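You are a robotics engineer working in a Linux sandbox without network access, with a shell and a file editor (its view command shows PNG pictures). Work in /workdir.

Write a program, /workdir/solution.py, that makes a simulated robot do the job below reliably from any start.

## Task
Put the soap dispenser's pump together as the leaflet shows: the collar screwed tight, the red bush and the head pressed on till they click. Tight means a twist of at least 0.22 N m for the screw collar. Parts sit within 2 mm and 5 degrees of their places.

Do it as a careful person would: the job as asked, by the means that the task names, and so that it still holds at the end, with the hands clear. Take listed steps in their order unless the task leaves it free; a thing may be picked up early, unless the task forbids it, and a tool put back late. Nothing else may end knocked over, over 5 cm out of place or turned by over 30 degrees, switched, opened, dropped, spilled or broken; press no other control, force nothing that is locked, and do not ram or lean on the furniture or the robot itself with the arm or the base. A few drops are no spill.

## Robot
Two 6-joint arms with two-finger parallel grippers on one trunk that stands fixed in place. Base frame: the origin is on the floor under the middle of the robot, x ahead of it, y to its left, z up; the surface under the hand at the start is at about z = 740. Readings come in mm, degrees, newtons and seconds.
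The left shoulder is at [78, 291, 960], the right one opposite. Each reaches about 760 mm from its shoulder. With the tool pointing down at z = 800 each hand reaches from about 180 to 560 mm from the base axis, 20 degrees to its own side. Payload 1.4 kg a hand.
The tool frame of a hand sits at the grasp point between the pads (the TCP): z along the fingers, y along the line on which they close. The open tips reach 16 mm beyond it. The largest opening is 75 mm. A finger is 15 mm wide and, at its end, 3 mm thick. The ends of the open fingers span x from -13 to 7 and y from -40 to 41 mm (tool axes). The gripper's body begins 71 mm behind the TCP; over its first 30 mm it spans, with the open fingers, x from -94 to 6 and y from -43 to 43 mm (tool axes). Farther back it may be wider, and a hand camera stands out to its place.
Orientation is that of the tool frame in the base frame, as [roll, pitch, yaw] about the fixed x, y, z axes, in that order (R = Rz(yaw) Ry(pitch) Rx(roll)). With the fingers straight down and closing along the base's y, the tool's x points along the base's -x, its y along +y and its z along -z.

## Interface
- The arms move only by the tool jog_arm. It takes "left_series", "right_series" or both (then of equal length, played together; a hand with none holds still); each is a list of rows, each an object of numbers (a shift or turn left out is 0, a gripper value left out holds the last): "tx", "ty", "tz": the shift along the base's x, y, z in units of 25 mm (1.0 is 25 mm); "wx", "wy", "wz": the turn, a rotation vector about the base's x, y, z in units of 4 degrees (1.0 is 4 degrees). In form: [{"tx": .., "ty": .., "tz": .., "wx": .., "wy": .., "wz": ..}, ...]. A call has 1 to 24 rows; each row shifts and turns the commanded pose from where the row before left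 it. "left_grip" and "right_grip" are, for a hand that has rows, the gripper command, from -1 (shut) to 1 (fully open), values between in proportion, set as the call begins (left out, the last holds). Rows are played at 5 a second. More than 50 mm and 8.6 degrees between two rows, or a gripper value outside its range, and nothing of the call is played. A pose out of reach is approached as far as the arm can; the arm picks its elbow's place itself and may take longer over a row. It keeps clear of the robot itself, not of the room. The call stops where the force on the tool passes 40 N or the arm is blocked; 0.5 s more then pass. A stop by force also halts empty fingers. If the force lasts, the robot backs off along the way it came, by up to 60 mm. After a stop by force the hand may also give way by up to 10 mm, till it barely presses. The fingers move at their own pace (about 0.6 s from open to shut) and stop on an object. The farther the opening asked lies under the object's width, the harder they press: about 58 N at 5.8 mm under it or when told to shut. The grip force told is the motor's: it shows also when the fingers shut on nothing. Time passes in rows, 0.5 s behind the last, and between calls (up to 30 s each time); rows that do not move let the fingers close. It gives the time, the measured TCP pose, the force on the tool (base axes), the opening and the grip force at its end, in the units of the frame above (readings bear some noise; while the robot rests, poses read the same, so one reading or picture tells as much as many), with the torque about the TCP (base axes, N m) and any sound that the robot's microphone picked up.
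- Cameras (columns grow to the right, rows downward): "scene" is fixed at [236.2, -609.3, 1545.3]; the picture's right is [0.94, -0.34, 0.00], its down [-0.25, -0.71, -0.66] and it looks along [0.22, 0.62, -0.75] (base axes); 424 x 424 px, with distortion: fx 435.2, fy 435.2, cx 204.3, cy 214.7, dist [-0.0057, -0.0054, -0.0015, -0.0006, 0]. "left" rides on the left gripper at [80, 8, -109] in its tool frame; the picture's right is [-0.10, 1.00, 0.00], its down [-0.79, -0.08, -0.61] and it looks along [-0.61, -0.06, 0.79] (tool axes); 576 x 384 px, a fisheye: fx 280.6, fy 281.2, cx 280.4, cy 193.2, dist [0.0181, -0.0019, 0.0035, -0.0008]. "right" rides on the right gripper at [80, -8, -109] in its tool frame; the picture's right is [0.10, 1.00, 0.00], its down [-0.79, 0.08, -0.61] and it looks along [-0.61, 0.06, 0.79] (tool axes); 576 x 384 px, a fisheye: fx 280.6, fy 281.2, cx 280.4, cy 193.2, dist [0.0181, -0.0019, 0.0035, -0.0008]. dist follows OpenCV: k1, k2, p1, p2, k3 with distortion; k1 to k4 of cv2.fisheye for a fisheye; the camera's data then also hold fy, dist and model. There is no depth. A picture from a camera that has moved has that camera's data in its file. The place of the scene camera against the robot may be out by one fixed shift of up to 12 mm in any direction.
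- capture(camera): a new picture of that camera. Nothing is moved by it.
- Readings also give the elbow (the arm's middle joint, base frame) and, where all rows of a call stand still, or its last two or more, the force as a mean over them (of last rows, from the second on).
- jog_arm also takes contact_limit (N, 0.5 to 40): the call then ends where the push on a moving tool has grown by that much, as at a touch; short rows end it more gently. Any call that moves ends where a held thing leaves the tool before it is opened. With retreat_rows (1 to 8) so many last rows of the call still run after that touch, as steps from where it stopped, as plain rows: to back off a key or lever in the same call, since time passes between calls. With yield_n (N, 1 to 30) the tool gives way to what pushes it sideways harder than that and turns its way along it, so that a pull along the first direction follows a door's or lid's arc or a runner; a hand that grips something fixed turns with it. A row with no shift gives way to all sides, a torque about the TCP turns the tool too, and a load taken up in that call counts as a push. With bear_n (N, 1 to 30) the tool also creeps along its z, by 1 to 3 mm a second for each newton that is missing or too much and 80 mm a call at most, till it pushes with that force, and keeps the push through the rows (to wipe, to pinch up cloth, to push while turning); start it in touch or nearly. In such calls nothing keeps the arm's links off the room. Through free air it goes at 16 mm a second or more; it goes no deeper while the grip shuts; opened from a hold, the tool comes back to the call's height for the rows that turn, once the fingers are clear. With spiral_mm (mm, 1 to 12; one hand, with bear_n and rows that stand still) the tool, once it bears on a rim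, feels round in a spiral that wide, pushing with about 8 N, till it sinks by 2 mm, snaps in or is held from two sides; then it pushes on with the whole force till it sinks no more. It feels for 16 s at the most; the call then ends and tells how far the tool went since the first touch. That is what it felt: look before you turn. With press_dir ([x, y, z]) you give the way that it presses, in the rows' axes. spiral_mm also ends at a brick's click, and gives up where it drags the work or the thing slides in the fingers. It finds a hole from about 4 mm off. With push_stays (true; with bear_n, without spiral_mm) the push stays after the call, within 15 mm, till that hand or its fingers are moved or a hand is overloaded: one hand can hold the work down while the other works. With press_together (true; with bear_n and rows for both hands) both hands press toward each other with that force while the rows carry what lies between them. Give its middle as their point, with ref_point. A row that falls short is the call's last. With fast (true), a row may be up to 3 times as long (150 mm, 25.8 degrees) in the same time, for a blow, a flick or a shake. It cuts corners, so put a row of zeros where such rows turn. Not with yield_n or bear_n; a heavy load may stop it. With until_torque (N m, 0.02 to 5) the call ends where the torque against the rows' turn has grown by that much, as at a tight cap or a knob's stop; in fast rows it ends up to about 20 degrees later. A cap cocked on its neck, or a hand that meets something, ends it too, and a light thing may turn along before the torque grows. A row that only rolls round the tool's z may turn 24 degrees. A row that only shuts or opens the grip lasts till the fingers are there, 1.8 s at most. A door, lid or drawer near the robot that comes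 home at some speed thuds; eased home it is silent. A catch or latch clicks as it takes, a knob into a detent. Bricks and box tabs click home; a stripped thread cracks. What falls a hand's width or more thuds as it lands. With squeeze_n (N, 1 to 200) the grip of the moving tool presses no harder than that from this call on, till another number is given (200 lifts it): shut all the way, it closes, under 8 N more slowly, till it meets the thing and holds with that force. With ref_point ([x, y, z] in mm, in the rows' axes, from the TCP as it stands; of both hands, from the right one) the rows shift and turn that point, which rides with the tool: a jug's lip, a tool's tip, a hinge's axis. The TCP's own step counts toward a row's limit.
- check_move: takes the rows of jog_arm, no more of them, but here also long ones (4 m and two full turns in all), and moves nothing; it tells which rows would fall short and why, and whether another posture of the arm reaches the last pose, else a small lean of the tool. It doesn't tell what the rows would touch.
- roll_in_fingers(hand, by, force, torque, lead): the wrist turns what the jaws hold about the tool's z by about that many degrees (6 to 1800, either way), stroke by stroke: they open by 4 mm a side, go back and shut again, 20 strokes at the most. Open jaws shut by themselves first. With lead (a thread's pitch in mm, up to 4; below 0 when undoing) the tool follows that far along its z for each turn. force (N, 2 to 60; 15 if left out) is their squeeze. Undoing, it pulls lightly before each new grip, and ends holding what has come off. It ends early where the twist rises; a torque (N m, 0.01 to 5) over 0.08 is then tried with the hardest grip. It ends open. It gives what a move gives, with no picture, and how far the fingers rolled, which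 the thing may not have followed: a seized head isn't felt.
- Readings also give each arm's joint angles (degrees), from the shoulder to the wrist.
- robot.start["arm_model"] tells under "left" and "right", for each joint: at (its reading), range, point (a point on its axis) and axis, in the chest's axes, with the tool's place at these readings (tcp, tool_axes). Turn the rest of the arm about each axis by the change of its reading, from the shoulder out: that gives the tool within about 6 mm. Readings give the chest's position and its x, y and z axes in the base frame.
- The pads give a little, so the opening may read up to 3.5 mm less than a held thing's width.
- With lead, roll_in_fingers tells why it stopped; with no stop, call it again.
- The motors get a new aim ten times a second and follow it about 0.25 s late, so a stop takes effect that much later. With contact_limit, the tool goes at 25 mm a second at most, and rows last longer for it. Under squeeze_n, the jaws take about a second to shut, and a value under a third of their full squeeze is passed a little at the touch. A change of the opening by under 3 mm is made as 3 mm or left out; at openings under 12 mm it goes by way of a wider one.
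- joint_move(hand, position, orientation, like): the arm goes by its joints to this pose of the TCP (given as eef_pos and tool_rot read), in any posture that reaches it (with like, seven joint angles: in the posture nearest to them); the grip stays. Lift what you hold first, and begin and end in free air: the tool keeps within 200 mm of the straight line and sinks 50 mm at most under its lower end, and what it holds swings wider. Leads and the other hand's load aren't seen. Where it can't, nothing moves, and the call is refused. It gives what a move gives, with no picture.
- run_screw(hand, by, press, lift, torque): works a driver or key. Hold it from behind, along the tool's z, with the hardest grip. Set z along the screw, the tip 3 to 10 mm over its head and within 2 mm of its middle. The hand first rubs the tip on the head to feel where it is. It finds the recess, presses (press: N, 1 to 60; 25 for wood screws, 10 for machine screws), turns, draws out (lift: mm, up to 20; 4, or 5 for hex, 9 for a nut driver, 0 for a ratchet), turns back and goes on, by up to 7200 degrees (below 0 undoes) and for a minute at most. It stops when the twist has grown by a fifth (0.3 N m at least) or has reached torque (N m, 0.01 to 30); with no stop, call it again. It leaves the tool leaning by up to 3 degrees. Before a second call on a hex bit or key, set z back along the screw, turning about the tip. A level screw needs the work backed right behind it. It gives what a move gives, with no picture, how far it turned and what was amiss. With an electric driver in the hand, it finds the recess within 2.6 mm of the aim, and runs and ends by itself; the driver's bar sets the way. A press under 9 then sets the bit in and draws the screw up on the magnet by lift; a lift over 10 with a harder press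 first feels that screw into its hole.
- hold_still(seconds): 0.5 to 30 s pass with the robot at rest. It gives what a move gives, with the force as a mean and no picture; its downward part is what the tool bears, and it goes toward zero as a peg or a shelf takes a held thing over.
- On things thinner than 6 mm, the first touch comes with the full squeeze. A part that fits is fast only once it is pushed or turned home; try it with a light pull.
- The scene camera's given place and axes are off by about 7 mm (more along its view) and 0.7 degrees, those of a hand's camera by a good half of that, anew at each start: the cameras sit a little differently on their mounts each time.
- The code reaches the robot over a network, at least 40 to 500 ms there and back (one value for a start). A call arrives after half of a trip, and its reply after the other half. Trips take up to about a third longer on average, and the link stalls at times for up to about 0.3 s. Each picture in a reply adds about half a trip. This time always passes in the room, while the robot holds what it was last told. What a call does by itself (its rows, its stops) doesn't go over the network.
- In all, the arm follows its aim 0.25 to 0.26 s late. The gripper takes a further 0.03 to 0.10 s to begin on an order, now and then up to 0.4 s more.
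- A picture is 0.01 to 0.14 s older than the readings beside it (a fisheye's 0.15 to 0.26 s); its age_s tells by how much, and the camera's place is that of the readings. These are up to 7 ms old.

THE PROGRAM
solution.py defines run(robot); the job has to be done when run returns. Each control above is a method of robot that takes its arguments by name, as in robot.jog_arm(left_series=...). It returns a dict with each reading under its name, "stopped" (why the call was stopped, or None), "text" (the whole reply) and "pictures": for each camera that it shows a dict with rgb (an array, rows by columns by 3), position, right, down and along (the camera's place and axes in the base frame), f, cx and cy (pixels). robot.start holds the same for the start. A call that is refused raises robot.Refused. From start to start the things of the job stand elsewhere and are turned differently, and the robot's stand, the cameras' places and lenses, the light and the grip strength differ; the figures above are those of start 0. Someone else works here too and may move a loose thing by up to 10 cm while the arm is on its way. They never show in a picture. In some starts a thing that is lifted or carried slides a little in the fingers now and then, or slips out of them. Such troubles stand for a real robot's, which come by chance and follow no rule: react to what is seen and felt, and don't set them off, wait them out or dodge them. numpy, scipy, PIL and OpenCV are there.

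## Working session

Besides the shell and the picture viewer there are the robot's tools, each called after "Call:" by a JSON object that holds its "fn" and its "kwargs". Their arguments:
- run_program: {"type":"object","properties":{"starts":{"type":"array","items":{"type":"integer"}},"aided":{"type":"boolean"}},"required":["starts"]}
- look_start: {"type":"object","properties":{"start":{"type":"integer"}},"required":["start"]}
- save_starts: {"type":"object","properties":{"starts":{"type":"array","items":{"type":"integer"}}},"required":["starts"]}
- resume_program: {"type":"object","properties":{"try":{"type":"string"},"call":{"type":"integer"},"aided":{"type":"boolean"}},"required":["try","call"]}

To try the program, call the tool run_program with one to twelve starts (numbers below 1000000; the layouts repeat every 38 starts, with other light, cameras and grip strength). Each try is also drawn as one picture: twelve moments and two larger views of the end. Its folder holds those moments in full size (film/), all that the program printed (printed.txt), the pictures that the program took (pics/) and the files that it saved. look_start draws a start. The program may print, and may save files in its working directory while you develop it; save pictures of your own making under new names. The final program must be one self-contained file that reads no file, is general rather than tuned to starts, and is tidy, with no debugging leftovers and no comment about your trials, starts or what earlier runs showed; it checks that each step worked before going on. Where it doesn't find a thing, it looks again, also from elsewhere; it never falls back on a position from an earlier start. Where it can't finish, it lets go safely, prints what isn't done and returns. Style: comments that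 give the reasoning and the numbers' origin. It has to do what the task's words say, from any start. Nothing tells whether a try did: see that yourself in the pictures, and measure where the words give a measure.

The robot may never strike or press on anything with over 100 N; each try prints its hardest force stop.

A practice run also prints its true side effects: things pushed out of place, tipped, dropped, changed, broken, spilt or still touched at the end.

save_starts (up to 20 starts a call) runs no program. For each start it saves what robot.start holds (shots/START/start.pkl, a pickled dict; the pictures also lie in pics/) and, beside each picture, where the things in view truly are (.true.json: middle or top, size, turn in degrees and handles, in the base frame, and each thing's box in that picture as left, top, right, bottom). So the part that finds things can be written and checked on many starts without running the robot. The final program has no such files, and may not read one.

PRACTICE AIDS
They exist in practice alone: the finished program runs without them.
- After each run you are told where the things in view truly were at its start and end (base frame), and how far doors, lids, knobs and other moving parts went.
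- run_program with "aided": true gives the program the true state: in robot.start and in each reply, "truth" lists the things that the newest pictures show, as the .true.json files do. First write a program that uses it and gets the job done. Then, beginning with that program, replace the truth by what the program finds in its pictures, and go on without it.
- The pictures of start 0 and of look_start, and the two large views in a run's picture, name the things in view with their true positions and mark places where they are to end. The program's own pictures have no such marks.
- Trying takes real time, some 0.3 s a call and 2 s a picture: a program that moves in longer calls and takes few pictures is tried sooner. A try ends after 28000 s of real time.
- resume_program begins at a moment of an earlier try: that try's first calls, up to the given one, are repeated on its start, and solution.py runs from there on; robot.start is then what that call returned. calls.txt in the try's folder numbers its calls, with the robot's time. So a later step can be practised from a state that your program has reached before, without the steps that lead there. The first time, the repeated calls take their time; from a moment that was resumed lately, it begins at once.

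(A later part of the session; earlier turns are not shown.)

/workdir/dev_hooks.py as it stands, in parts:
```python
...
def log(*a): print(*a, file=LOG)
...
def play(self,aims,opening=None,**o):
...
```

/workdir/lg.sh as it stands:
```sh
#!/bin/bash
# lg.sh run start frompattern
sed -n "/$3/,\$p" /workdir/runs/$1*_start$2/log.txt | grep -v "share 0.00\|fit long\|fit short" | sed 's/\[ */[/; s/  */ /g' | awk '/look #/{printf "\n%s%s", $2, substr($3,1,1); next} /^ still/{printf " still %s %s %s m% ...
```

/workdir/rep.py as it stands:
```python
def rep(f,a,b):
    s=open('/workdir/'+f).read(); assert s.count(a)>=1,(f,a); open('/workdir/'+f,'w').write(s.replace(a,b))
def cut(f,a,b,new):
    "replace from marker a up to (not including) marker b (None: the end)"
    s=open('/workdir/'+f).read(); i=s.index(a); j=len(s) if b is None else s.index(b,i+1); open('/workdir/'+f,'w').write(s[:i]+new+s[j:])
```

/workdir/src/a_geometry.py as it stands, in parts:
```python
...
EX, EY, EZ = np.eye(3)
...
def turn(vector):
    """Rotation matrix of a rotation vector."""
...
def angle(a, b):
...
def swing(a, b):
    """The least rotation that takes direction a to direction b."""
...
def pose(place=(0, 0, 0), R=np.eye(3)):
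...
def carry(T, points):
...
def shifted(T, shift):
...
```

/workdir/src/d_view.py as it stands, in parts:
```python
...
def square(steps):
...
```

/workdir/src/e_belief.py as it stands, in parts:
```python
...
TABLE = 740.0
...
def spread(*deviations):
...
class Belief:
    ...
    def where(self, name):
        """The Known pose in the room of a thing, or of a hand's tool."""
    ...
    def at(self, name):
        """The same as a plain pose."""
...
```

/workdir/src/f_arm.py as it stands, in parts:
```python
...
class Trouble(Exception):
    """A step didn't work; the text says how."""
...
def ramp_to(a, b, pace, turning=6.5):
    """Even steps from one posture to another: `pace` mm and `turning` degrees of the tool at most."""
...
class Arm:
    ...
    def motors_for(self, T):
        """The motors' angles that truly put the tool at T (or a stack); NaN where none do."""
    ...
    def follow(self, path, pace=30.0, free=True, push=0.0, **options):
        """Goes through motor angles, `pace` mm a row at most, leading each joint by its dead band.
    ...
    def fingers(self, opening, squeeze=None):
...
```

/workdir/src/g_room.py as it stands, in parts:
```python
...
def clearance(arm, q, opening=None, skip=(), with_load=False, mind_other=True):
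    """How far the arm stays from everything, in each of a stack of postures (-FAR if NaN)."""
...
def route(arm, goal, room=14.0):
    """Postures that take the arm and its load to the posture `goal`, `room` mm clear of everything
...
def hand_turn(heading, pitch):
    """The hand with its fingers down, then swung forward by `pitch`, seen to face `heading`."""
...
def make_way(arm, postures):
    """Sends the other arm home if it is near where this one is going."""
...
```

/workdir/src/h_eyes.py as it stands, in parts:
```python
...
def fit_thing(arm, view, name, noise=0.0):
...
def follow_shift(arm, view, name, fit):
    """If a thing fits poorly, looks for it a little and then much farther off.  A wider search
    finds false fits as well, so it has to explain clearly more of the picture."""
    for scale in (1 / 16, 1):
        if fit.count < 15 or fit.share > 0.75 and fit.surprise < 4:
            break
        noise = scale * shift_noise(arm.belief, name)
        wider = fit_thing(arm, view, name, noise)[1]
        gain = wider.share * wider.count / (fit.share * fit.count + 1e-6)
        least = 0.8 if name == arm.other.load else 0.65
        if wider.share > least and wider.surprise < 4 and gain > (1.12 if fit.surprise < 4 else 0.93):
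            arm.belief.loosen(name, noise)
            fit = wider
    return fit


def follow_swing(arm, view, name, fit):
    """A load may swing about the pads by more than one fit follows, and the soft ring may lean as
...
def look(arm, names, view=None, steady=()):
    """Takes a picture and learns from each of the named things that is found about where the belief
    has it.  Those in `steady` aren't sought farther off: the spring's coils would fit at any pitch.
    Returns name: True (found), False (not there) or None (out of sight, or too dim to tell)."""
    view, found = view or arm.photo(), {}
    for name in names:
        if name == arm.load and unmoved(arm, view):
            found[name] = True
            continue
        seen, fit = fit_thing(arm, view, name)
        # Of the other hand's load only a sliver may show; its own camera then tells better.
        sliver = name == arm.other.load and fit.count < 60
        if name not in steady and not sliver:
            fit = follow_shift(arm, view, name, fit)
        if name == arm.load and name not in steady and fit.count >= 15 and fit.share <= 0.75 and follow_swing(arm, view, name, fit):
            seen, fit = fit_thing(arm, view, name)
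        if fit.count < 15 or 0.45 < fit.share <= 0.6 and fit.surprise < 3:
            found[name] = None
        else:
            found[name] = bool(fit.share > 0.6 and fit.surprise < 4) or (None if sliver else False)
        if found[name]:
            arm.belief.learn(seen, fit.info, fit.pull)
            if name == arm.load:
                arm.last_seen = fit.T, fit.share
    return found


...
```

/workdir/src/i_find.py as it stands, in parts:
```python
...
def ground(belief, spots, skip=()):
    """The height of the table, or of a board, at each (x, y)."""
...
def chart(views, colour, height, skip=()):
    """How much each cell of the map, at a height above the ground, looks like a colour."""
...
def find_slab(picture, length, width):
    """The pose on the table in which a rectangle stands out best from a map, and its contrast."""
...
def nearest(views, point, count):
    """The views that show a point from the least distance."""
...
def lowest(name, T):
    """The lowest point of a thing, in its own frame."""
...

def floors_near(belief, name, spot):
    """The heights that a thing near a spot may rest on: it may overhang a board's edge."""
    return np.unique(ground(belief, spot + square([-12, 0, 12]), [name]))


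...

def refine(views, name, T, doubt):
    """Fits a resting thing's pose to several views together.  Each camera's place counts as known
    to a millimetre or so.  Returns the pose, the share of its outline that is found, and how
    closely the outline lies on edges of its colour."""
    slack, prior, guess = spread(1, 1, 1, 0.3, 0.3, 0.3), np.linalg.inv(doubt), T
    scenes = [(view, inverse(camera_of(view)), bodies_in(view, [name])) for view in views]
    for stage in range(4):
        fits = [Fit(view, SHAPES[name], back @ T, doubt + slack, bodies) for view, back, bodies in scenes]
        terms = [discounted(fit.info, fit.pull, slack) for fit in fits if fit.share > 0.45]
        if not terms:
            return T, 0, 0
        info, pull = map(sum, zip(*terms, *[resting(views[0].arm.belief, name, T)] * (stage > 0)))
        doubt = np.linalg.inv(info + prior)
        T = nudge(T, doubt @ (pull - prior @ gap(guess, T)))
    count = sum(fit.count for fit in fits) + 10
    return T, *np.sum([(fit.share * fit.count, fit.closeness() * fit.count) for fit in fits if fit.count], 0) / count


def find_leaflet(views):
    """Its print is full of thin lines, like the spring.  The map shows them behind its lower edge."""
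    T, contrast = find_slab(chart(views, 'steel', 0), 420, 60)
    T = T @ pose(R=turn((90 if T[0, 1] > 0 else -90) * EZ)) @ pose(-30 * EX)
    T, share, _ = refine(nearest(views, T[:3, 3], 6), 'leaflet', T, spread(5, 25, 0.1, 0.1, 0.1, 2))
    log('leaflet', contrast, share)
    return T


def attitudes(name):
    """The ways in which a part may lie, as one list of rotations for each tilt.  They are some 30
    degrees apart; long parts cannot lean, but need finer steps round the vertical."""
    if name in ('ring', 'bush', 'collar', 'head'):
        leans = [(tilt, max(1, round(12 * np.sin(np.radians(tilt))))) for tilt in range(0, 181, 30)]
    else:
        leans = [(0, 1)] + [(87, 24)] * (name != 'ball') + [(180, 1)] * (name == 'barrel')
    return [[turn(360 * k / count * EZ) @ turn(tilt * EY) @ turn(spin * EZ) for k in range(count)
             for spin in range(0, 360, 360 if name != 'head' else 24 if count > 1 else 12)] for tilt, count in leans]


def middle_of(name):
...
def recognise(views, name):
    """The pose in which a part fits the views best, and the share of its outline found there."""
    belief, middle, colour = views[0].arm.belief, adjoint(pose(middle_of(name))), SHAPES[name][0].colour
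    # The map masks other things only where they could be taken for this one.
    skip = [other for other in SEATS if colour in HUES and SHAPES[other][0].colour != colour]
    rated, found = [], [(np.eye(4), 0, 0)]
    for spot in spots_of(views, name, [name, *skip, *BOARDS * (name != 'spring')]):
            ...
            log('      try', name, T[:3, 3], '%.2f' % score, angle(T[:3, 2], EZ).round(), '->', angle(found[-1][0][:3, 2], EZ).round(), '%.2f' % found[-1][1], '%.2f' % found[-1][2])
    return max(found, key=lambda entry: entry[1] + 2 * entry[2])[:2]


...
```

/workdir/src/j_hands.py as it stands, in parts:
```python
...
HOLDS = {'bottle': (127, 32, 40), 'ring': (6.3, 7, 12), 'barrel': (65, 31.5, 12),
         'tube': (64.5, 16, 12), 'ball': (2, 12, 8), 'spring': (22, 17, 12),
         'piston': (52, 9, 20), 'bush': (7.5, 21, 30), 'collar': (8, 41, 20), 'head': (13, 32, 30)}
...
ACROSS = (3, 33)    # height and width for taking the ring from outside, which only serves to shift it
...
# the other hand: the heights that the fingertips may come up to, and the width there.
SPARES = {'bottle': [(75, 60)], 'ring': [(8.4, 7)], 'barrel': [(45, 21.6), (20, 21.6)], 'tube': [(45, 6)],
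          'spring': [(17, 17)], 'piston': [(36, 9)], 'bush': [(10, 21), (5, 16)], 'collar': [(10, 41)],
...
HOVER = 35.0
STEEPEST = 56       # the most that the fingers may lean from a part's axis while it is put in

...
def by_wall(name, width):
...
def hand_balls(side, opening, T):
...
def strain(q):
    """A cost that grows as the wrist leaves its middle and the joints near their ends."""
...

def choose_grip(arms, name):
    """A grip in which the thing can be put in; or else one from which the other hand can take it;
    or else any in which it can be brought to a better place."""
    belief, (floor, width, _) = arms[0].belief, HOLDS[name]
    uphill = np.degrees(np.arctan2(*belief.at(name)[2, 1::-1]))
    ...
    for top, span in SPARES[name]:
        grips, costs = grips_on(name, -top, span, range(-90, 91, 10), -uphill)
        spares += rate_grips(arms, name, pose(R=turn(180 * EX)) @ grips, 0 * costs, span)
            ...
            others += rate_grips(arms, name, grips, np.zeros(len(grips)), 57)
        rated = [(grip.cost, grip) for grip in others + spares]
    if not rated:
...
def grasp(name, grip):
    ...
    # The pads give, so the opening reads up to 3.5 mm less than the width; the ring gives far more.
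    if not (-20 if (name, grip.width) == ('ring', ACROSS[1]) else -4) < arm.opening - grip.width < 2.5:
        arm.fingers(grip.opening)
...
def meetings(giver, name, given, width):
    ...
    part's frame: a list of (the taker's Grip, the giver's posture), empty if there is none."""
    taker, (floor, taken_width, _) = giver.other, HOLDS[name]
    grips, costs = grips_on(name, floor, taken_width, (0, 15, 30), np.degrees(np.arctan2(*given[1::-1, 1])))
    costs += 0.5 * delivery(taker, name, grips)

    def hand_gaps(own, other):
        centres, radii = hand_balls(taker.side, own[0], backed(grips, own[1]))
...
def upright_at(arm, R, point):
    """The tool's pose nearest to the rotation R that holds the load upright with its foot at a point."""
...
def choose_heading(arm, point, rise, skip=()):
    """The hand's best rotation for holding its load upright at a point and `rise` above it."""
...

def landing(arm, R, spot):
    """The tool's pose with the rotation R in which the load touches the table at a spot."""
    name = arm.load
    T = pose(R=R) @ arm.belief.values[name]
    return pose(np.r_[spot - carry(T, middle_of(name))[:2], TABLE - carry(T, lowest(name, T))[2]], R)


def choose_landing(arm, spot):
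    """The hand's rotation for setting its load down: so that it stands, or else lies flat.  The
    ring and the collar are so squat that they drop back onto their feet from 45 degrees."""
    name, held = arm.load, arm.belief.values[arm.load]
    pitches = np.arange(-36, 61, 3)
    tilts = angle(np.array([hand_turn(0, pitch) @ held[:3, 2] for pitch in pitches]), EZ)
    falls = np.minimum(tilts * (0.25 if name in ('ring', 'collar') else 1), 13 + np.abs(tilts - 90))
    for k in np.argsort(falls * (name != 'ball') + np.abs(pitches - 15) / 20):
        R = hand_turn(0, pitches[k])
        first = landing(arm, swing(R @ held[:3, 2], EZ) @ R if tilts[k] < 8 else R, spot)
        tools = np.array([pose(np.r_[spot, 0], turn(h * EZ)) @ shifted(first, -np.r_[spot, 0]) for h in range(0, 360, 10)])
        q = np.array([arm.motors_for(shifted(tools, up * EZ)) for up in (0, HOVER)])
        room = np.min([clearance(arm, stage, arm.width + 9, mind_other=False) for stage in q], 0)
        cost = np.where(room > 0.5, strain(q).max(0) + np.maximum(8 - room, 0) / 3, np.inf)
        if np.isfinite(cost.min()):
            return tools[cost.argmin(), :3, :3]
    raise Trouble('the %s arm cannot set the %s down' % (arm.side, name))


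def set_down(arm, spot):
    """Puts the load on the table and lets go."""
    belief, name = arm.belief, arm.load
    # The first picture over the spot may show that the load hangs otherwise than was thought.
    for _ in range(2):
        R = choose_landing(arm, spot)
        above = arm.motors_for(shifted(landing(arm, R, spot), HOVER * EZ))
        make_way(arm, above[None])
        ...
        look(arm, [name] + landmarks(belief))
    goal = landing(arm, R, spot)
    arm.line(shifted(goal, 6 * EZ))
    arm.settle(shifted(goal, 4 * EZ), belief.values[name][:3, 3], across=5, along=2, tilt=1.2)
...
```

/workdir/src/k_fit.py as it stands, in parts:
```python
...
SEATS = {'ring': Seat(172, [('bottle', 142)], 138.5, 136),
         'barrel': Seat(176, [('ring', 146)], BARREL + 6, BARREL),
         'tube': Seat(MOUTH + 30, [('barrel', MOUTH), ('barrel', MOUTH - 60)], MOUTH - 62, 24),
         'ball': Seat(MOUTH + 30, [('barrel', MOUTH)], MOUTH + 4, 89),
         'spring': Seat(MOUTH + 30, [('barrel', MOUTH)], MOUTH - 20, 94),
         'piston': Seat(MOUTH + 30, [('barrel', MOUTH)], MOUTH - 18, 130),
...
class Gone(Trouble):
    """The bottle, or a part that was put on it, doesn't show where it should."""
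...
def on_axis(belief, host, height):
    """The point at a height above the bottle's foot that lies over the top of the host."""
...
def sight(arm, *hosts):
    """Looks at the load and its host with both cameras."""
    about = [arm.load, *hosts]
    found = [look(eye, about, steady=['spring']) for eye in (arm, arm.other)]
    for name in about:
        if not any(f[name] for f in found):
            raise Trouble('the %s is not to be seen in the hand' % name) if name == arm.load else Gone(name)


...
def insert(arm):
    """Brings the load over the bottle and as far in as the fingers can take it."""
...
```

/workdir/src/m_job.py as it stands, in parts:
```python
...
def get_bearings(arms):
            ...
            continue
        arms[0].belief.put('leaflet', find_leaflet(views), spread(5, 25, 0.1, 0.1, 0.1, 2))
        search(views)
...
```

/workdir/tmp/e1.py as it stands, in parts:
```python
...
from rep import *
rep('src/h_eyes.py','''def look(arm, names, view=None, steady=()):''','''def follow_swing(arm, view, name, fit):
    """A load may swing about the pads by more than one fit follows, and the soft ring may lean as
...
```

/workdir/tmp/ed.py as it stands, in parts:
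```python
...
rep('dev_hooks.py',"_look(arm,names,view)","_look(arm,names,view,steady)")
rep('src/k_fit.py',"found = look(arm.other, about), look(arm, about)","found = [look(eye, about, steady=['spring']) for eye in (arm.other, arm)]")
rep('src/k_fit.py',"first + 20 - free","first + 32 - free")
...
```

```bash
cd /workdir; cat > tmp/e2.py <<'EOF'
import sys; sys.path.insert(0,'/workdir')
from rep import *
cut('src/i_find.py','def find_leaflet(views):','def attitudes(name):','''def find_leaflet(views):
    """Its print is full of thin lines, like the spring.  The map shows them behind its lower edge,
    but the bottle's label does too, so only the outline tells where the leaflet ends."""
    T = find_slab(chart(views, 'steel', 0), 420, 60)[0]
    T = T @ pose(R=turn((90 if T[0, 1] > 0 else -90) * EZ)) @ pose(-30 * EX)
    near = nearest(views, T[:3, 3], 6)
    return best_fit(refine(near, 'leaflet', T @ pose(aside * EY), spread(5, 15, 0.1, 0.1, 0.1, 2))
                    for aside in range(-160, 161, 40))[0]


''')
rep('src/i_find.py','''    return max(found, key=lambda entry: entry[1] + 2 * entry[2])[:2]''','''    return best_fit(found)''')
rep('src/i_find.py','''def find_leaflet(views):''','''def best_fit(refined):
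    return max(refined, key=lambda entry: entry[1] + 2 * entry[2])[:2]


def find_leaflet(views):''')
rep('src/m_job.py',"spread(5, 25, 0.1, 0.1, 0.1, 2))","spread(5, 10, 0.1, 0.1, 0.1, 2))")
cut('src/h_eyes.py',"        # Of the other hand's load only a sliver","        if found[name]:",'''        # Of the other hand's load only a sliver may show, and that would fit anywhere.
        foreign = name == arm.other.load
        telling = fit.count >= (60 if foreign else 15)
        if telling and name not in steady:
            fit = follow_shift(arm, view, name, fit)
            if name == arm.load and fit.share <= 0.75 and follow_swing(arm, view, name, fit):
                seen, fit = fit_thing(arm, view, name)
        found[name] = bool(fit.count >= 15 and fit.share > 0.6 and fit.surprise < 4)
        if not found[name] and (not telling or fit.share > 0.45 and (foreign or fit.share <= 0.6 and fit.surprise < 3)):
            found[name] = None
''')
rep('src/h_eyes.py',"        if fit.count < 15 or fit.share > 0.75 and fit.surprise < 4:","        if fit.share > 0.75 and fit.surprise < 4:")
rep('src/k_fit.py','''    for name in about:
        if not any(f[name] for f in found):
            raise Trouble('the %s is not to be seen in the hand' % name) if name == arm.load else Gone(name)
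''','''    own, other = (f[arm.load] for f in found)
    if other is False or not (own or other):
        raise Trouble('the %s is not to be seen in the hand' % arm.load)
    for name in hosts:
        if not any(f[name] for f in found):
            raise Gone(name)
''')
rep('src/k_fit.py','''    about = [arm.load, *hosts]
    found = [look(eye, about, steady=['spring']) for eye in (arm, arm.other)]''','''    found = [look(eye, [arm.load, *hosts], steady=['spring']) for eye in (arm, arm.other)]''')
EOF
python3 tmp/e2.py; ./lg.sh 052 130 "CHECKPOINT collar" 170 | head -40;  ./lg.sh 052 110 "CHECKPOINT bush" 170 | head -60
```

```text
CHECKPOINT collar call 372 real 562 cpu 92
#150r bottle 59 1.09 s0.8;
#151r
 try collar [495.4 -208.21 752. ] 0.48 0.0 -> 1.0 0.82 0.55
 locate collar 2 0.82
#151r collar 317 0.81 s8.2; collar* 317 0.81 s8.1; collar* 318 0.81 s7.9;
 collar belief [498.36 -208.29 751.56] tilt 0.0 sd [2. 2. 0.49] truth [498.0, -209.0, 763.0] 0 [752.0, 775.0]
TROUBLE ('collar',) no hand can get at the collar
#152r bottle 14 1.09 s0.6;
#153r
 try collar [494.44 -208.29 752. ] 0.49 0.0 -> 1.0 0.81 0.55
 locate collar 2 0.81
#153r collar 340 0.85 s1.3;
 collar belief [495.02 -209.17 763.44] tilt 0.0 sd [0.85 0.74 0.45] truth [498.0, -209.0, 763.0] 0 [752.0, 775.0]
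grasp collar right cost 2.4 opening 55 pitch 15
#154r collar 264 0.90 s1.8;
#155r collar 286 0.84 s1.6;
#156r collar 304 0.86 s1.0;
 at grip True [-0.24 0.06 -0.25 0.09 0.52 0.13]
 shut 40.3 16.5
#157r collar 303 0.93 s1.1;
 in hand collar lean 16 tips 8.5 opening 40.3 [6.27 -0.01 24.21]
#158l bottle 57 0.83 s0.7;
#159r still collar 0.91 0.93 m0.18;
#160l collar 83 0.94 s1.6;
 lower [-0.25 -1.29 1.33] [-1.1 -1. -0.2]
 lower [0.31 -0.5 1.02] [ 0.1 -0.1 1.6]
 lower [0.26 -0.48 1.86] [ 0.1 -0.3 0.8]
 lower [-0.29 -0.53 1.2 ] [-0.6 -1.9 0.4]
 lower [-0.75 -0.93 0.26] [ 0.3 -0.9 1.1]
 lower [-0.54 -0.76 0.64] [-0.1 -0.5 1. ]
 in hand collar lean 15 tips 8.6 opening 40.3 [6.03 0.02 24.37]
#161r still collar 0.85 0.93 m0.33; bottle 354 0.89 s1.0;
#162l collar 82 0.94 s2.5; bottle 56 0.78 s0.7;
#163r still collar 0.82 0.93 m0.31; bottle 350 0.84 s0.7;
#164l collar 83 0.90 s2.2; bottle 72 0.85 s2.5;
 lined up 0.6 [0.2 0.88 4.24] tilt 0.3
 dipped [-1.35 -0.73 -5.82] [-3.5 -2.6 -0.6]
 lower [-0.12 -0.44 -1.05] [1.5 2.6 0.4]

CHECKPOINT bush call 323 real 468 cpu 79
#128l bottle 244 0.97 s1.2;
#129r bottle 267 0.82 s1.7;
 seated bush [False, False] [ 0.24 0.03 153.27] tilt 0.1
SEATED bush False
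 bottle belief [351.49 0.95 812.39] tilt 0.1 sd [0.79 0.82 0.27] truth [358.0, 2.0, 811.0] 0 [740.0, 882.0]
#130l bottle 197 1.00 s1.2;
#131l bottle 82 1.08 s0.5;
#132l bottle 164 0.97 s0.6;
#133l bottle 186 1.02 s0.7;
#134l bottle 262 0.91 s0.6;
#135l bottle 228 0.95 s0.5;
#136r bottle 196 0.99 s0.5;
#137r bottle 37 0.97 s0.3;
#138r bottle 162 0.98 s0.8;
#139r bottle 118 1.06 s0.9;
#140r bottle 256 0.97 s1.0;
#141r bottle 229 0.91 s0.4;
 try bush [584.27 340.25 755.65] 0.16 30.0 -> 3.0 0.62 0.24
 try bush [584.03 336.4 758.32] 0.17 60.0 -> 52.0 0.64 0.23
 try bush [587.03 345.77 762.6 ] 0.19 90.0 -> 82.0 0.56 0.21
 try bush [573.45 344.09 768.73] 0.15 120.0 -> 125.0 0.57 0.23
 try bush [574.97 338.49 770.37] 0.17 150.0 -> 144.0 0.63 0.23
 try bush [582.25 342. 767.1 ] 0.16 180.0 -> 180.0 0.49 0.20
 search bush 0.62 [581.33 340.48 752.32] 3.0
#142l
#143l bottle 157 1.12 s0.5;
 try bush [582.76 344.11 752. ] 0.22 0.0 -> 0.0 0.79 0.43
 try bush [584.65 345.63 755.65] 0.23 30.0 -> 41.0 0.54 0.25
 try bush [586.53 353.83 758.32] 0.18 60.0 -> 60.0 0.00 0.00
 try bush [578.98 335.82 762.6 ] 0.18 90.0 -> 90.0 0.00 0.00
 try bush [578.99 334.39 768.73] 0.17 120.0 -> 120.0 0.00 0.00
 try bush [586.4 347.38 770.37] 0.20 150.0 -> 169.0 0.00 0.00
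 try bush [581.01 342.36 767.1 ] 0.24 180.0 -> 180.0 0.00 0.00
 locate bush 2 0.79
#143l bush 126 0.85 s1.3;
 bush belief [583.31 342.2 759.29] tilt 0.0 sd [1.23 1. 0.44] truth [589.0, 340.0, 759.0] 0 [752.0, 767.0]
grasp bush left cost 5.1 opening 35 pitch 15
#144l
#145l
#146l
 at grip True [-0.22 0.07 0.07 -0.45 0.47 -1.22]
 shut 20.5 26.2
#147l bush 66 0.81 s1.7;
 in hand bush lean 17 tips 6.3 opening 20.5 [4.86 -0.04 22.33]
#148r bottle 196 0.97 s1.2;
#149l still bush 0.91 0.81 m0.93; bush 145 0.92 s2.2;
#150r bush 45 0.71 s1.1;
 in hand bush lean 16 tips 6.1 opening 20.5 [5.25 -0.06 21.97]
#151l still bush 0.94 0.92 m0.13; piston 96 0.78 s1.4;
#152r bush 44 0.76 s0.8; piston 67 0.94 s1.0;
#153l still bush 0.90 0.92 m0.12; piston 80 0.69 s1.3; piston* 79 0.69 s1.0; piston* 90 0.52 s1.4;
#154r bush 45 0.76 s1.4; piston 68 0.93 s0.7;
 lined up 0.6 [0.45 -0.42 5.15] tilt 0.3
 dipped [0.92 -0.83 -2.59] [-0.2 0.7 1.4]
 dipped [2.2 -1.46 -8.08] [ 0.6 -0.3 0.8]
 lower [0.57 1.09 -4.55] [ 2.3 -2.5 0.9]
 lower [0.28 0.84 -3.53] [ 2.8 -3.1 0.7]
 in hand bush lean 16 tips 6.0 opening 20.5 [5.23 -0.07 21.93]
```

```bash
cd /workdir; cat > tmp/e3.py <<'EOF'
import sys; sys.path.insert(0,'/workdir')
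from rep import *
f='src/j_hands.py'
rep(f,"'ring': [(8.4, 7)], 'barrel'","'ring': [(5.2, 25.8)], 'barrel'")
rep(f,'''STEEPEST = 56 ''','''PITCHES = np.arange(-63, 64, 3)     # of a hand that sets a thing down
STEEPEST = 56 ''')
cut(f,'def choose_grip(arms, name):','    belief, (floor, width, _) = arms[0].belief, HOLDS[name]','''def tilts_by_pitch(axis):
    """How far a thing, with its axis given in the tool's frame, leans at each of the PITCHES."""
    return angle(np.array([hand_turn(0, pitch) @ axis for pitch in PITCHES]), EZ)


def choose_grip(arms, name):
    """A grip in which the thing can be put in; or else one from which the other hand can take it;
    or else one in which it can be set down in a better place, and as upright as may be."""
''')
rep(f,"range(-90, 91, 10), -uphill)","range(-90, 91, 5 if name == 'ring' else 10), -uphill)")
rep(f,"        rated = [(grip.cost, grip) for grip in others + spares]","        rated = [(grip.cost + tilts_by_pitch(grip.T[2, :3]).min() / 4, grip) for grip in others + spares]")
rep(f,"(-20 if (name, grip.width) == ('ring', ACROSS[1]) else -4)","(-20 if name == 'ring' and not by_wall(name, grip.width) else -4)")
rep(f,'''    taker, (floor, taken_width, _) = giver.other, HOLDS[name]
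''','''    taker, (floor, taken_width, _) = giver.other, HOLDS[name]
    # The ring would twist in either pinch as the other one shuts.
    if name == 'ring':
        return []
''')
cut(f,'def landing(arm, R, spot):','def set_down(arm, spot):','''def landing(arm, R, spot):
    """The tool's lowest pose with the rotation R and the load over a spot; and how far the load has
    to drop from there, if the hand's body would touch the table first."""
    name = arm.load
    T = pose(R=R) @ arm.belief.values[name]
    centres, radii = hand_balls(arm.side, arm.width + 9, pose(R=R)[None])
    load, hand = carry(T, lowest(name, T))[2], (centres[..., 2] - 1.5 * radii).min()
    return pose(np.r_[spot - carry(T, middle_of(name))[:2], TABLE - min(load, hand)], R), max(load - hand, 0)


def choose_landing(arm, spot):
    """The hand's rotation for setting its load down: so that it stands, or else lies flat.  The
    collar is so squat that it drops back onto its foot from 45 degrees, and the ring from 76."""
    name, axis = arm.load, arm.belief.values[arm.load][:3, 2]
    tilts, turns = tilts_by_pitch(axis), [hand_turn(0, pitch) for pitch in PITCHES]
    firsts = [landing(arm, swing(R @ axis, EZ) @ R if tilt < 8 else R, spot) for R, tilt in zip(turns, tilts)]
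    falls = {'ring': tilts / 4 + 60 * (tilts > 76), 'collar': np.minimum(tilts / 4, 13 + np.abs(tilts - 90)),
             'ball': 0}.get(name, np.minimum(tilts, 13 + np.abs(tilts - 90)))
    for k in np.argsort(falls + np.array([drop for _, drop in firsts]) + np.abs(PITCHES - 15) / 20):
        first = shifted(firsts[k][0], -np.r_[spot, 0])
        tools = np.array([pose(np.r_[spot, 0], turn(h * EZ)) @ first for h in range(0, 360, 10)])
        q = np.array([arm.motors_for(shifted(tools, up * EZ)) for up in (0, HOVER)])
        room = np.min([clearance(arm, stage, arm.width + 9, mind_other=False) for stage in q], 0)
        cost = np.where(room > 0.5, strain(q).max(0) + np.maximum(8 - room, 0) / 3, np.inf)
        if np.isfinite(cost.min()):
            log('   landing', PITCHES[k], 'tilt %.0f drop %.0f' % (tilts[k], firsts[k][1]))
            return tools[cost.argmin(), :3, :3]
    raise Trouble('the %s arm cannot set the %s down' % (arm.side, name))


''')
rep(f,"shifted(landing(arm, R, spot), HOVER * EZ)","shifted(landing(arm, R, spot)[0], HOVER * EZ)")
rep(f,"    goal = landing(arm, R, spot)\n","    goal = landing(arm, R, spot)[0]\n")
f='src/i_find.py'
cut(f,'def floors_near(belief, name, spot):','def refine(views','''def floors_near(belief, name, *spots):
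    """The heights that a thing near the spots may rest on: it may overhang a board's edge."""
    return np.unique(ground(belief, np.vstack([spot + square([-12, 0, 12]) for spot in spots]), [name]))


def resting(belief, name, T):
    """As a measurement (information, pull): a thing's lowest point is on the table or a board."""
    point = lowest(name, T)
    low, middle = carry(T, [point, middle_of(name)])
    H = np.r_[T[2, :3], np.radians(np.cross(point, T[2, :3]))] / 0.5
    return np.outer(H, H), H * min(floors_near(belief, name, low[:2], middle[:2]) - low[2], key=abs) / 0.5


''')
EOF
python3 tmp/e3.py; cat build.py; grep -n "look #6[0-4]" runs/052_start113/log.txt; ./lg.sh 052 113 "look #40" 150 | head -50
```

```text
import sys,glob,base64,zlib,pickle
s=''.join(open(f).read() for f in sorted(glob.glob('/workdir/src/*.py')))+('\nCK=[]\n' if sys.argv[1:] else '')
for f in sys.argv[1:]:
    if f.endswith('.pkl'):
        raw=open(f,'rb').read(); s+='\nCK.append(%r)\n'%base64.b64encode(zlib.compress(raw)); print(f,'resume at call',pickle.loads(raw)['calls'])
    else: s+=open(f).read()
open('/workdir/solution.py','w').write(s); compile(s,'solution.py','exec'); print(len(s.split('\n')),'lines')
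371:   look #60 left call 155
379:   look #61 left call 169
383:   look #62 left call 171
393:   look #62 left call 171
397:   look #63 right call 176
402:   look #64 right call 178

#40r bottle 366 0.93 s0.3;
 seated ring [False, False] [ 0.01 0. 136.83] tilt 0.1
SEATED ring False
 bottle belief [349.82 1.74 811.73] tilt 0.1 sd [1.2 1.21 0.36] truth [352.0, 2.0, 811.0] 0 [740.0, 882.0]
#41l bottle 235 1.03 s1.6;
#42l bottle 60 1.09 s0.5;
#43l bottle 162 0.97 s1.1;
#44l bottle 157 1.02 s0.8;
#45l bottle 313 1.01 s1.0;
#46l bottle 281 1.00 s1.3;
#47r bottle 233 1.01 s1.3;
#48r bottle 51 0.82 s1.5;
#49r bottle 190 0.97 s0.5;
#50r bottle 121 0.97 s1.8;
#51r bottle 316 0.96 s0.9;
#52r bottle 259 0.91 s1.0;
 try ring [236. -82.39 740. ] 0.47 0.0 -> 1.0 0.76 0.51
 try ring [237.24 -80.25 746.05] 0.34 30.0 -> 11.0 0.81 0.52
 try ring [238.85 -87.75 756.77] 0.37 150.0 -> 173.0 0.77 0.52
 try ring [236. -82.39 749.9 ] 0.46 180.0 -> 178.0 0.76 0.51
 search ring 0.81 [236.85 -81.75 741.68] 11.0
#53r bottle 212 0.77 s2.0;
#54r bottle 246 0.90 s1.0;
 try ring [234.88 -84.2 740. ] 0.49 0.0 -> 1.0 0.70 0.45
 try ring [236.12 -80.44 746.05] 0.36 30.0 -> 42.0 0.62 0.37
 try ring [232.03 -87.95 756.77] 0.38 150.0 -> 177.0 0.87 0.55
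 try ring [234.88 -80.98 749.9 ] 0.49 180.0 -> 178.0 0.86 0.55
 locate ring 2 0.87
#54r ring 223 0.90 s2.9;
 ring belief [235.88 -82.46 744.96] tilt 179.9 sd [1.08 1.24 0.48] truth [239.0, -83.0, 745.0] 180 [740.0, 750.0]
grasp ring left cost 2.7 opening 21 pitch 140
#55l ring 212 0.93 s2.3; bottle 271 0.77 s1.3;
#56l ring 216 0.88 s2.5; bottle 204 0.69 s1.3; bottle* 207 0.70 s1.1; bottle* 205 0.69 s1.1;
#57l ring 226 0.91 s1.5;
 at grip False [2.78 0.89 -0.11 3.18 1.16 3.04]
 shut 3.1 15.6
#58l ring 209 0.38 s7.5; ring* 208 0.40 s7.9; ring* 186 0.36 s8.9;
#59l ring 200 0.57 s6.9; ring* 191 0.64 s8.4; ring* 193 0.45 s4.9;
#60l ring 200 0.59 s6.7; ring* 193 0.59 s7.3; ring* 195 0.44 s5.4;
 down [298.09 247.69 762.59] tilt 101 [-0.7 0.1 5. ]
#61l
#62l
 try ring [287.41 262.22 749.9 ] 0.44 180.0 -> 180.0 0.90 0.67
 try ring [285.82 262.39 740. ] 0.41 0.0 -> 0.0 0.73 0.55
 try ring [285.82 264. 749.9 ] 0.58 180.0 -> 180.0 0.91 0.68
 locate ring 2 0.91
#62l ring 354 0.94 s1.0;
 ring belief [285.37 262.91 745.05] tilt 180.0 sd [1.21 1.01 0.46] truth [287.0, 262.0, 745.0] 180 [740.0, 750.0]
grasp ring right cost 3.6 opening 21 pitch 140
```

```bash
cd /workdir; for f in $(grep -l "left the tool" runs/04*/log.txt runs/05*/log.txt); do echo "$f: $(grep -B400 -m1 'left the tool' $f | grep -E '^grasp|^CHECK' | tail -1) // $(grep -B3 -m1 'left the tool' $f | cut -c1-60| tr '\n' '|')"; done | cut -c1-330
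```

```text
runs/046_start5/log.txt: grasp ring right cost 2.5 opening 21 pitch 15 //       fit ring 209 share 0.94 surprise 1.4 [-0.27  0.25 -0.5|   at grip True [-0.05  0.11  0.24  0.06  0.09  0.87]|   shut 5.5 10.8|   ! 68 jog_arm stopped in row 5 (right hand): the held thin|
runs/049_start13/log.txt: grasp spring right cost 3.2 opening 31 pitch 25 //    look #114 right call 306|      fit spring 98 share 0.51 surprise 0.5 [-0.71 -0.15  0.|      fit spring* 75 share 0.40 surprise 1.9 [  8.64   0.22 |   ! 307 jog_arm stopped in row 19 (right hand): the held th|
runs/050_start23/log.txt: grasp bottle left cost 4.3 opening 46 pitch 35 //    look #18 left call 43|      fit bottle 399 share 0.84 surprise 1.1 [-0.91  0.38  0|   in hand bottle lean 35 tips 126.6 opening 32.0 [ 77.67  -|   ! 44 jog_arm stopped in row 4 (left hand): the held thing|
runs/051_start28/log.txt: grasp ring right cost 2.5 opening 21 pitch 25 //       fit ring 174 share 0.97 surprise 2.1 [-1.41 -0.57  0.4|   at grip True [-0.47 -0.38  0.53  0.33 -0.22  1.63]|   shut 3.8 21.9|   ! 88 jog_arm stopped in row 2 (right hand): the held thin|
```

```bash
cd /workdir; cat > dev_drop.py <<'EOF'

_insert=insert; RND=np.random.default_rng(); DROPS={n:int(RND.uniform()<(.3 if n=='ball' else .6)) for n in SEATS}; DROPS['ring']=2
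def insert(arm):
    name=arm.load; b=arm.belief
    if DROPS[name]>0:
        DROPS[name]-=1; S=SEATS[name]
        R=choose_heading(arm,on_axis(b,'bottle',S.free),S.above-S.free,[name,'bottle'])
        goal=arm.motors_for(upright_at(arm,R,on_axis(b,'bottle',S.above))); make_way(arm,goal[None]); path=route(arm,goal)
        if path is not None:
            fine=[q for a,c in zip([arm.q,*path],path) for q in ramp_to(a,c,10)]
            arm.follow(fine[:max(1,int(RND.uniform(0,0.85)*len(fine)))])
        log('DROP',name,b.at(name)[:3,3])
        arm.fingers(arm.width+12); arm.play([arm.aim]*3); arm.fingers(0,12)
        raise Trouble('DROP '+name)
    _insert(arm)
EOF
python3 build.py dev_hooks.py dev_drop.py dev_run.py
```

```text
2767 lines
```

Call:
{"fn": "run_program", "kwargs": {"starts": [200,201,202,203,204,205,206,207], "aided": true}}

```text
start 200: the program ran to its end; ended at 35 s after 26 calls; force stops 0; side effects: none; picture: runs/053_start200/film.png
truly, at the start (base frame, mm): soap dispenser middle [456.0, 7.0, 811.0], turned 126.0 degrees; seal ring middle [373.0, -322.0, 754.0], turned 79.0 degrees; pump barrel middle [370.0, 263.0, 780.0], turned -23.0 degrees; dip tube middle [419.0, -358.0, 789.0], turned -96.0 degrees; pump spring middle [538.0, -299.0, 758.0], turned -84.0 degrees; pump piston middle [426.0, -294.0, 785.0], turned -96.0 degrees; guide bush middle [428.0, 377.0, 747.0], turned -164.0 degrees; screw collar middle [496.0, -180.0, 759.0], turned -87.0 degrees; pump head middle [350.0, 38.0, 753.0], turned -101.0 degrees; drying board middle [431.0, 213.0, 771.0], turned -95.0 degrees; drying board middle [432.0, -230.0, 777.0], turned -96.0 degrees
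truly, at the end (base frame, mm): soap dispenser middle [456.0, 7.0, 811.0], turned 126.0 degrees; seal ring middle [373.0, -322.0, 754.0], turned 79.0 degrees; pump barrel middle [370.0, 263.0, 780.0], turned -23.0 degrees; dip tube middle [419.0, -358.0, 789.0], turned -96.0 degrees; pump spring middle [538.0, -299.0, 758.0], turned -84.0 degrees; pump piston middle [426.0, -294.0, 785.0], turned -96.0 degrees; guide bush middle [428.0, 377.0, 747.0], turned -164.0 degrees; screw collar middle [496.0, -180.0, 759.0], turned -87.0 degrees; pump head middle [350.0, 38.0, 753.0], turned -101.0 degrees; drying board middle [432.0, -230.0, 777.0], turned -96.0 degrees; drying board middle [431.0, 213.0, 771.0], turned -95.0 degrees
FAILED nstance(solid, Round)) / 2) * EZ
            ~~~^^^^^^^^^^^^^^^^^^^^^^^^^^^^^^^^^^^^^^^^^^^^^^^^^^^^^^^^^^^^^^^^^^
ValueError: max() iterable argument is empty

start 201: the program ran to its end; ended at 37 s after 26 calls; force stops 0; side effects: none; picture: runs/053_start201/film.png
truly, at the start (base frame, mm): soap dispenser middle [395.0, -52.0, 811.0], turned -170.0 degrees; seal ring middle [597.0, -441.0, 745.0], turned 37.0 degrees; pump barrel middle [647.0, 138.0, 780.0], turned 159.0 degrees; dip tube middle [554.0, -344.0, 789.0], turned -92.0 degrees; valve ball middle [641.0, 210.0, 746.0], turned 26.0 degrees; pump spring middle [476.0, -100.0, 758.0], turned 11.0 degrees; pump piston middle [556.0, -280.0, 785.0], turned -92.0 degrees; guide bush middle [647.0, 278.0, 747.0], turned -141.0 degrees; screw collar middle [452.0, -246.0, 751.0], turned -88.0 degrees; pump head middle [448.0, 136.0, 762.0], turned 3.0 degrees; drying board middle [486.0, 144.0, 771.0], turned -59.0 degrees
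truly, at the end (base frame, mm): soap dispenser middle [395.0, -52.0, 811.0], turned -170.0 degrees; seal ring middle [597.0, -441.0, 745.0], turned 37.0 degrees; pump barrel middle [647.0, 138.0, 780.0], turned 159.0 degrees; dip tube middle [554.0, -344.0, 789.0], turned -92.0 degrees; valve ball middle [641.0, 210.0, 746.0], turned 26.0 degrees; pump spring middle [476.0, -100.0, 758.0], turned 11.0 degrees; pump piston middle [556.0, -280.0, 785.0], turned -92.0 degrees; guide bush middle [647.0, 278.0, 747.0], turned -141.0 degrees; screw collar middle [452.0, -246.0, 751.0], turned -88.0 degrees; pump head middle [448.0, 136.0, 762.0], turned 3.0 degrees; drying board middle [486.0, 144.0, 771.0], turned -59.0 degrees; drying board middle [559.0, -216.0, 777.0], turned -92.0 degrees
FAILED nstance(solid, Round)) / 2) * EZ
            ~~~^^^^^^^^^^^^^^^^^^^^^^^^^^^^^^^^^^^^^^^^^^^^^^^^^^^^^^^^^^^^^^^^^^
ValueError: max() iterable argument is empty

start 202: the program ran to its end; ended at 37 s after 26 calls; force stops 0; side effects: none; picture: runs/053_start202/film.png
truly, at the start (base frame, mm): soap dispenser middle [434.0, -225.0, 811.0], turned 63.0 degrees; seal ring middle [430.0, -341.0, 745.0], turned 134.0 degrees; pump barrel middle [577.0, 334.0, 753.0], turned 173.0 degrees; dip tube middle [602.0, -415.0, 789.0], turned -79.0 degrees; valve ball middle [598.0, 323.0, 746.0], turned 120.0 degrees; pump spring middle [550.0, -150.0, 770.0], turned 44.0 degrees; pump piston middle [589.0, -353.0, 785.0], turned -79.0 degrees; guide bush middle [454.0, 19.0, 747.0], turned -62.0 degrees; screw collar middle [464.0, 160.0, 751.0], turned 85.0 degrees; pump head middle [480.0, 91.0, 753.0], turned 1.0 degrees; drying board middle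 [555.0, 150.0, 771.0], turned -90.0 degrees; drying board middle [577.0, -290.0, 777.0], turned -79.0 degrees
truly, at the end (base frame, mm): soap dispenser middle [434.0, -225.0, 811.0], turned 63.0 degrees; seal ring middle [430.0, -341.0, 745.0], turned 134.0 degrees; pump barrel middle [577.0, 334.0, 753.0], turned 173.0 degrees; dip tube middle [602.0, -415.0, 789.0], turned -79.0 degrees; valve ball middle [598.0, 323.0, 746.0], turned 120.0 degrees; pump spring middle [550.0, -150.0, 770.0], turned 44.0 degrees; pump piston middle [589.0, -353.0, 785.0], turned -79.0 degrees; guide bush middle [454.0, 19.0, 747.0], turned -62.0 degrees; screw collar middle [464.0, 160.0, 751.0], turned 85.0 degrees; pump head middle [480.0, 91.0, 753.0], turned 1.0 degrees; drying board middle [555.0, 150.0, 771.0], turned -90.0 degrees; drying board middle [577.0, -290.0, 777.0], turned -79.0 degrees
FAILED nstance(solid, Round)) / 2) * EZ
            ~~~^^^^^^^^^^^^^^^^^^^^^^^^^^^^^^^^^^^^^^^^^^^^^^^^^^^^^^^^^^^^^^^^^^
ValueError: max() iterable argument is empty

start 203: the program ran to its end; ended at 42 s after 26 calls; force stops 0; side effects: none; picture: runs/053_start203/film.png
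truly, at the start (base frame, mm): soap dispenser middle [432.0, 34.0, 811.0], turned 10.0 degrees; seal ring middle [555.0, 111.0, 745.0], turned 18.0 degrees; pump barrel middle [547.0, 370.0, 780.0], turned -112.0 degrees; dip tube middle [421.0, -309.0, 789.0], turned -81.0 degrees; valve ball middle [554.0, 214.0, 746.0], turned -44.0 degrees; pump spring middle [557.0, -221.0, 758.0], turned 101.0 degrees; pump piston middle [410.0, -246.0, 785.0], turned -81.0 degrees; guide bush middle [419.0, 329.0, 747.0], turned 23.0 degrees; screw collar middle [336.0, -26.0, 759.0], turned 82.0 degrees; pump head middle [314.0, 309.0, 753.0], turned 37.0 degrees; drying board middle [361.0, 274.0, 771.0], turned -92.0 degrees; drying board middle [400.0, -182.0, 777.0], turned -81.0 degrees
truly, at the end (base frame, mm): soap dispenser middle [432.0, 34.0, 811.0], turned 10.0 degrees; seal ring middle [555.0, 111.0, 745.0], turned 18.0 degrees; pump barrel middle [547.0, 370.0, 780.0], turned -112.0 degrees; dip tube middle [421.0, -309.0, 789.0], turned -81.0 degrees; valve ball middle [554.0, 214.0, 746.0], turned -44.0 degrees; pump piston middle [410.0, -246.0, 785.0], turned -81.0 degrees; guide bush middle [419.0, 329.0, 747.0], turned 23.0 degrees; screw collar middle [336.0, -26.0, 759.0], turned 82.0 degrees; pump head middle [314.0, 309.0, 753.0], turned 37.0 degrees; drying board middle [361.0, 274.0, 771.0], turned -92.0 degrees; drying board middle [400.0, -182.0, 777.0], turned -81.0 degrees
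FAILED nstance(solid, Round)) / 2) * EZ
            ~~~^^^^^^^^^^^^^^^^^^^^^^^^^^^^^^^^^^^^^^^^^^^^^^^^^^^^^^^^^^^^^^^^^^
ValueError: max() iterable argument is empty

start 204: the program ran to its end; ended at 37 s after 26 calls; force stops 0; side effects: none; picture: runs/053_start204/film.png
truly, at the start (base frame, mm): soap dispenser middle [532.0, -76.0, 811.0], turned 1.0 degrees; seal ring middle [449.0, -166.0, 751.0], turned 132.0 degrees; pump barrel middle [560.0, 131.0, 753.0], turned 85.0 degrees; dip tube middle [432.0, -459.0, 789.0], turned -83.0 degrees; pump spring middle [526.0, -494.0, 758.0], turned -123.0 degrees; pump piston middle [424.0, -395.0, 785.0], turned -83.0 degrees; guide bush middle [527.0, -6.0, 747.0], turned -54.0 degrees; screw collar middle [358.0, 76.0, 751.0], turned -21.0 degrees; pump head middle [375.0, -101.0, 753.0], turned -133.0 degrees; drying board middle [451.0, 102.0, 771.0], turned -92.0 degrees; drying board middle [416.0, -332.0, 777.0], turned -83.0 degrees
truly, at the end (base frame, mm): soap dispenser middle [532.0, -76.0, 811.0], turned 1.0 degrees; seal ring middle [449.0, -166.0, 751.0], turned 132.0 degrees; pump barrel middle [560.0, 131.0, 753.0], turned 85.0 degrees; dip tube middle [432.0, -459.0, 789.0], turned -83.0 degrees; pump spring middle [526.0, -494.0, 758.0], turned -123.0 degrees; pump piston middle [424.0, -395.0, 785.0], turned -83.0 degrees; guide bush middle [527.0, -6.0, 747.0], turned -54.0 degrees; screw collar middle [358.0, 76.0, 751.0], turned -21.0 degrees; pump head middle [375.0, -101.0, 753.0], turned -133.0 degrees; drying board middle [416.0, -332.0, 777.0], turned -83.0 degrees; drying board middle [451.0, 102.0, 771.0], turned -92.0 degrees
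FAILED nstance(solid, Round)) / 2) * EZ
            ~~~^^^^^^^^^^^^^^^^^^^^^^^^^^^^^^^^^^^^^^^^^^^^^^^^^^^^^^^^^^^^^^^^^^
ValueError: max() iterable argument is empty

start 205: the program ran to its end; ended at 38 s after 26 calls; force stops 0; side effects: none; picture: runs/053_start205/film.png
truly, at the start (base frame, mm): soap dispenser middle [389.0, 11.0, 811.0], turned 179.0 degrees; seal ring middle [408.0, -60.0, 745.0], turned -7.0 degrees; pump barrel middle [425.0, 91.0, 780.0], turned -37.0 degrees; dip tube middle [584.0, -309.0, 789.0], turned -83.0 degrees; pump spring middle [423.0, -152.0, 758.0], turned 13.0 degrees; pump piston middle [576.0, -245.0, 785.0], turned -83.0 degrees; guide bush middle [478.0, 438.0, 747.0], turned 82.0 degrees; screw collar middle [513.0, -261.0, 757.0], turned -179.0 degrees; pump head middle [582.0, 368.0, 753.0], turned 6.0 degrees; drying board middle [569.0, -181.0, 777.0], turned -83.0 degrees; drying board middle [505.0, 250.0, 771.0], turned -90.0 degrees
truly, at the end (base frame, mm): soap dispenser middle [389.0, 11.0, 811.0], turned 179.0 degrees; seal ring middle [408.0, -60.0, 745.0], turned -7.0 degrees; pump barrel middle [425.0, 91.0, 780.0], turned -37.0 degrees; dip tube middle [584.0, -309.0, 789.0], turned -83.0 degrees; pump spring middle [423.0, -152.0, 758.0], turned 13.0 degrees; pump piston middle [576.0, -245.0, 785.0], turned -83.0 degrees; guide bush middle [478.0, 438.0, 747.0], turned 82.0 degrees; screw collar middle [513.0, -261.0, 757.0], turned -179.0 degrees; pump head middle [582.0, 368.0, 753.0], turned 6.0 degrees; drying board middle [505.0, 250.0, 771.0], turned -90.0 degrees; drying board middle [569.0, -181.0, 777.0], turned -83.0 degrees
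FAILED nstance(solid, Round)) / 2) * EZ
            ~~~^^^^^^^^^^^^^^^^^^^^^^^^^^^^^^^^^^^^^^^^^^^^^^^^^^^^^^^^^^^^^^^^^^
ValueError: max() iterable argument is empty

start 206: the program ran to its end; ended at 40 s after 26 calls; force stops 0; side effects: none; picture: runs/053_start206/film.png
truly, at the start (base frame, mm): soap dispenser middle [532.0, 15.0, 811.0], turned -86.0 degrees; seal ring middle [415.0, -35.0, 745.0], turned -110.0 degrees; pump barrel middle [460.0, 367.0, 780.0], turned 98.0 degrees; dip tube middle [460.0, -398.0, 789.0], turned -90.0 degrees; valve ball middle [367.0, 272.0, 746.0], turned 18.0 degrees; pump spring middle [534.0, -378.0, 758.0], turned -132.0 degrees; pump piston middle [461.0, -334.0, 785.0], turned -90.0 degrees; guide bush middle [366.0, -207.0, 747.0], turned -112.0 degrees; screw collar middle [498.0, -209.0, 763.0], turned 11.0 degrees; pump head middle [378.0, 24.0, 753.0], turned -91.0 degrees; drying board middle [455.0, 200.0, 771.0], turned -90.0 degrees; drying board middle [461.0, -270.0, 777.0], turned -90.0 degrees
truly, at the end (base frame, mm): soap dispenser middle [532.0, 15.0, 811.0], turned -86.0 degrees; seal ring middle [415.0, -35.0, 745.0], turned -110.0 degrees; pump barrel middle [460.0, 367.0, 780.0], turned 98.0 degrees; dip tube middle [460.0, -398.0, 789.0], turned -90.0 degrees; valve ball middle [367.0, 272.0, 746.0], turned 18.0 degrees; pump spring middle [534.0, -378.0, 758.0], turned -132.0 degrees; pump piston middle [461.0, -334.0, 785.0], turned -90.0 degrees; guide bush middle [366.0, -207.0, 747.0], turned -112.0 degrees; screw collar middle [498.0, -209.0, 763.0], turned 11.0 degrees; pump head middle [378.0, 24.0, 753.0], turned -91.0 degrees; drying board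 middle [455.0, 200.0, 771.0], turned -90.0 degrees; drying board middle [461.0, -270.0, 777.0], turned -90.0 degrees
FAILED nstance(solid, Round)) / 2) * EZ
            ~~~^^^^^^^^^^^^^^^^^^^^^^^^^^^^^^^^^^^^^^^^^^^^^^^^^^^^^^^^^^^^^^^^^^
ValueError: max() iterable argument is empty

start 207: the program ran to its end; ended at 39 s after 26 calls; force stops 0; side effects: none; picture: runs/053_start207/film.png
truly, at the start (base frame, mm): soap dispenser middle [665.0, 121.0, 811.0], turned 171.0 degrees; seal ring middle [545.0, -71.0, 745.0], turned -108.0 degrees; pump barrel middle [574.0, 306.0, 780.0], turned 30.0 degrees; dip tube middle [436.0, -361.0, 789.0], turned -89.0 degrees; valve ball middle [416.0, 261.0, 746.0], turned 103.0 degrees; pump spring middle [398.0, -238.0, 770.0], turned 34.0 degrees; pump piston middle [435.0, -297.0, 785.0], turned -89.0 degrees; guide bush middle [577.0, 89.0, 747.0], turned 138.0 degrees; screw collar middle [365.0, -419.0, 751.0], turned -32.0 degrees; pump head middle [492.0, 336.0, 753.0], turned -2.0 degrees; drying board middle [505.0, 150.0, 771.0], turned -90.0 degrees; drying board middle [434.0, -233.0, 777.0], turned -89.0 degrees
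truly, at the end (base frame, mm): soap dispenser middle [665.0, 121.0, 811.0], turned 171.0 degrees; seal ring middle [545.0, -71.0, 745.0], turned -108.0 degrees; pump barrel middle [574.0, 306.0, 780.0], turned 30.0 degrees; dip tube middle [436.0, -361.0, 789.0], turned -89.0 degrees; valve ball middle [416.0, 261.0, 746.0], turned 103.0 degrees; pump spring middle [398.0, -238.0, 770.0], turned 34.0 degrees; pump piston middle [435.0, -297.0, 785.0], turned -89.0 degrees; guide bush middle [577.0, 89.0, 747.0], turned 138.0 degrees; screw collar middle [365.0, -419.0, 751.0], turned -32.0 degrees; pump head middle [492.0, 336.0, 753.0], turned -2.0 degrees; drying board middle [434.0, -233.0, 777.0], turned -89.0 degrees; drying board middle [505.0, 150.0, 771.0], turned -90.0 degrees
FAILED nstance(solid, Round)) / 2) * EZ
            ~~~^^^^^^^^^^^^^^^^^^^^^^^^^^^^^^^^^^^^^^^^^^^^^^^^^^^^^^^^^^^^^^^^^^
ValueError: max() iterable argument is empty
```

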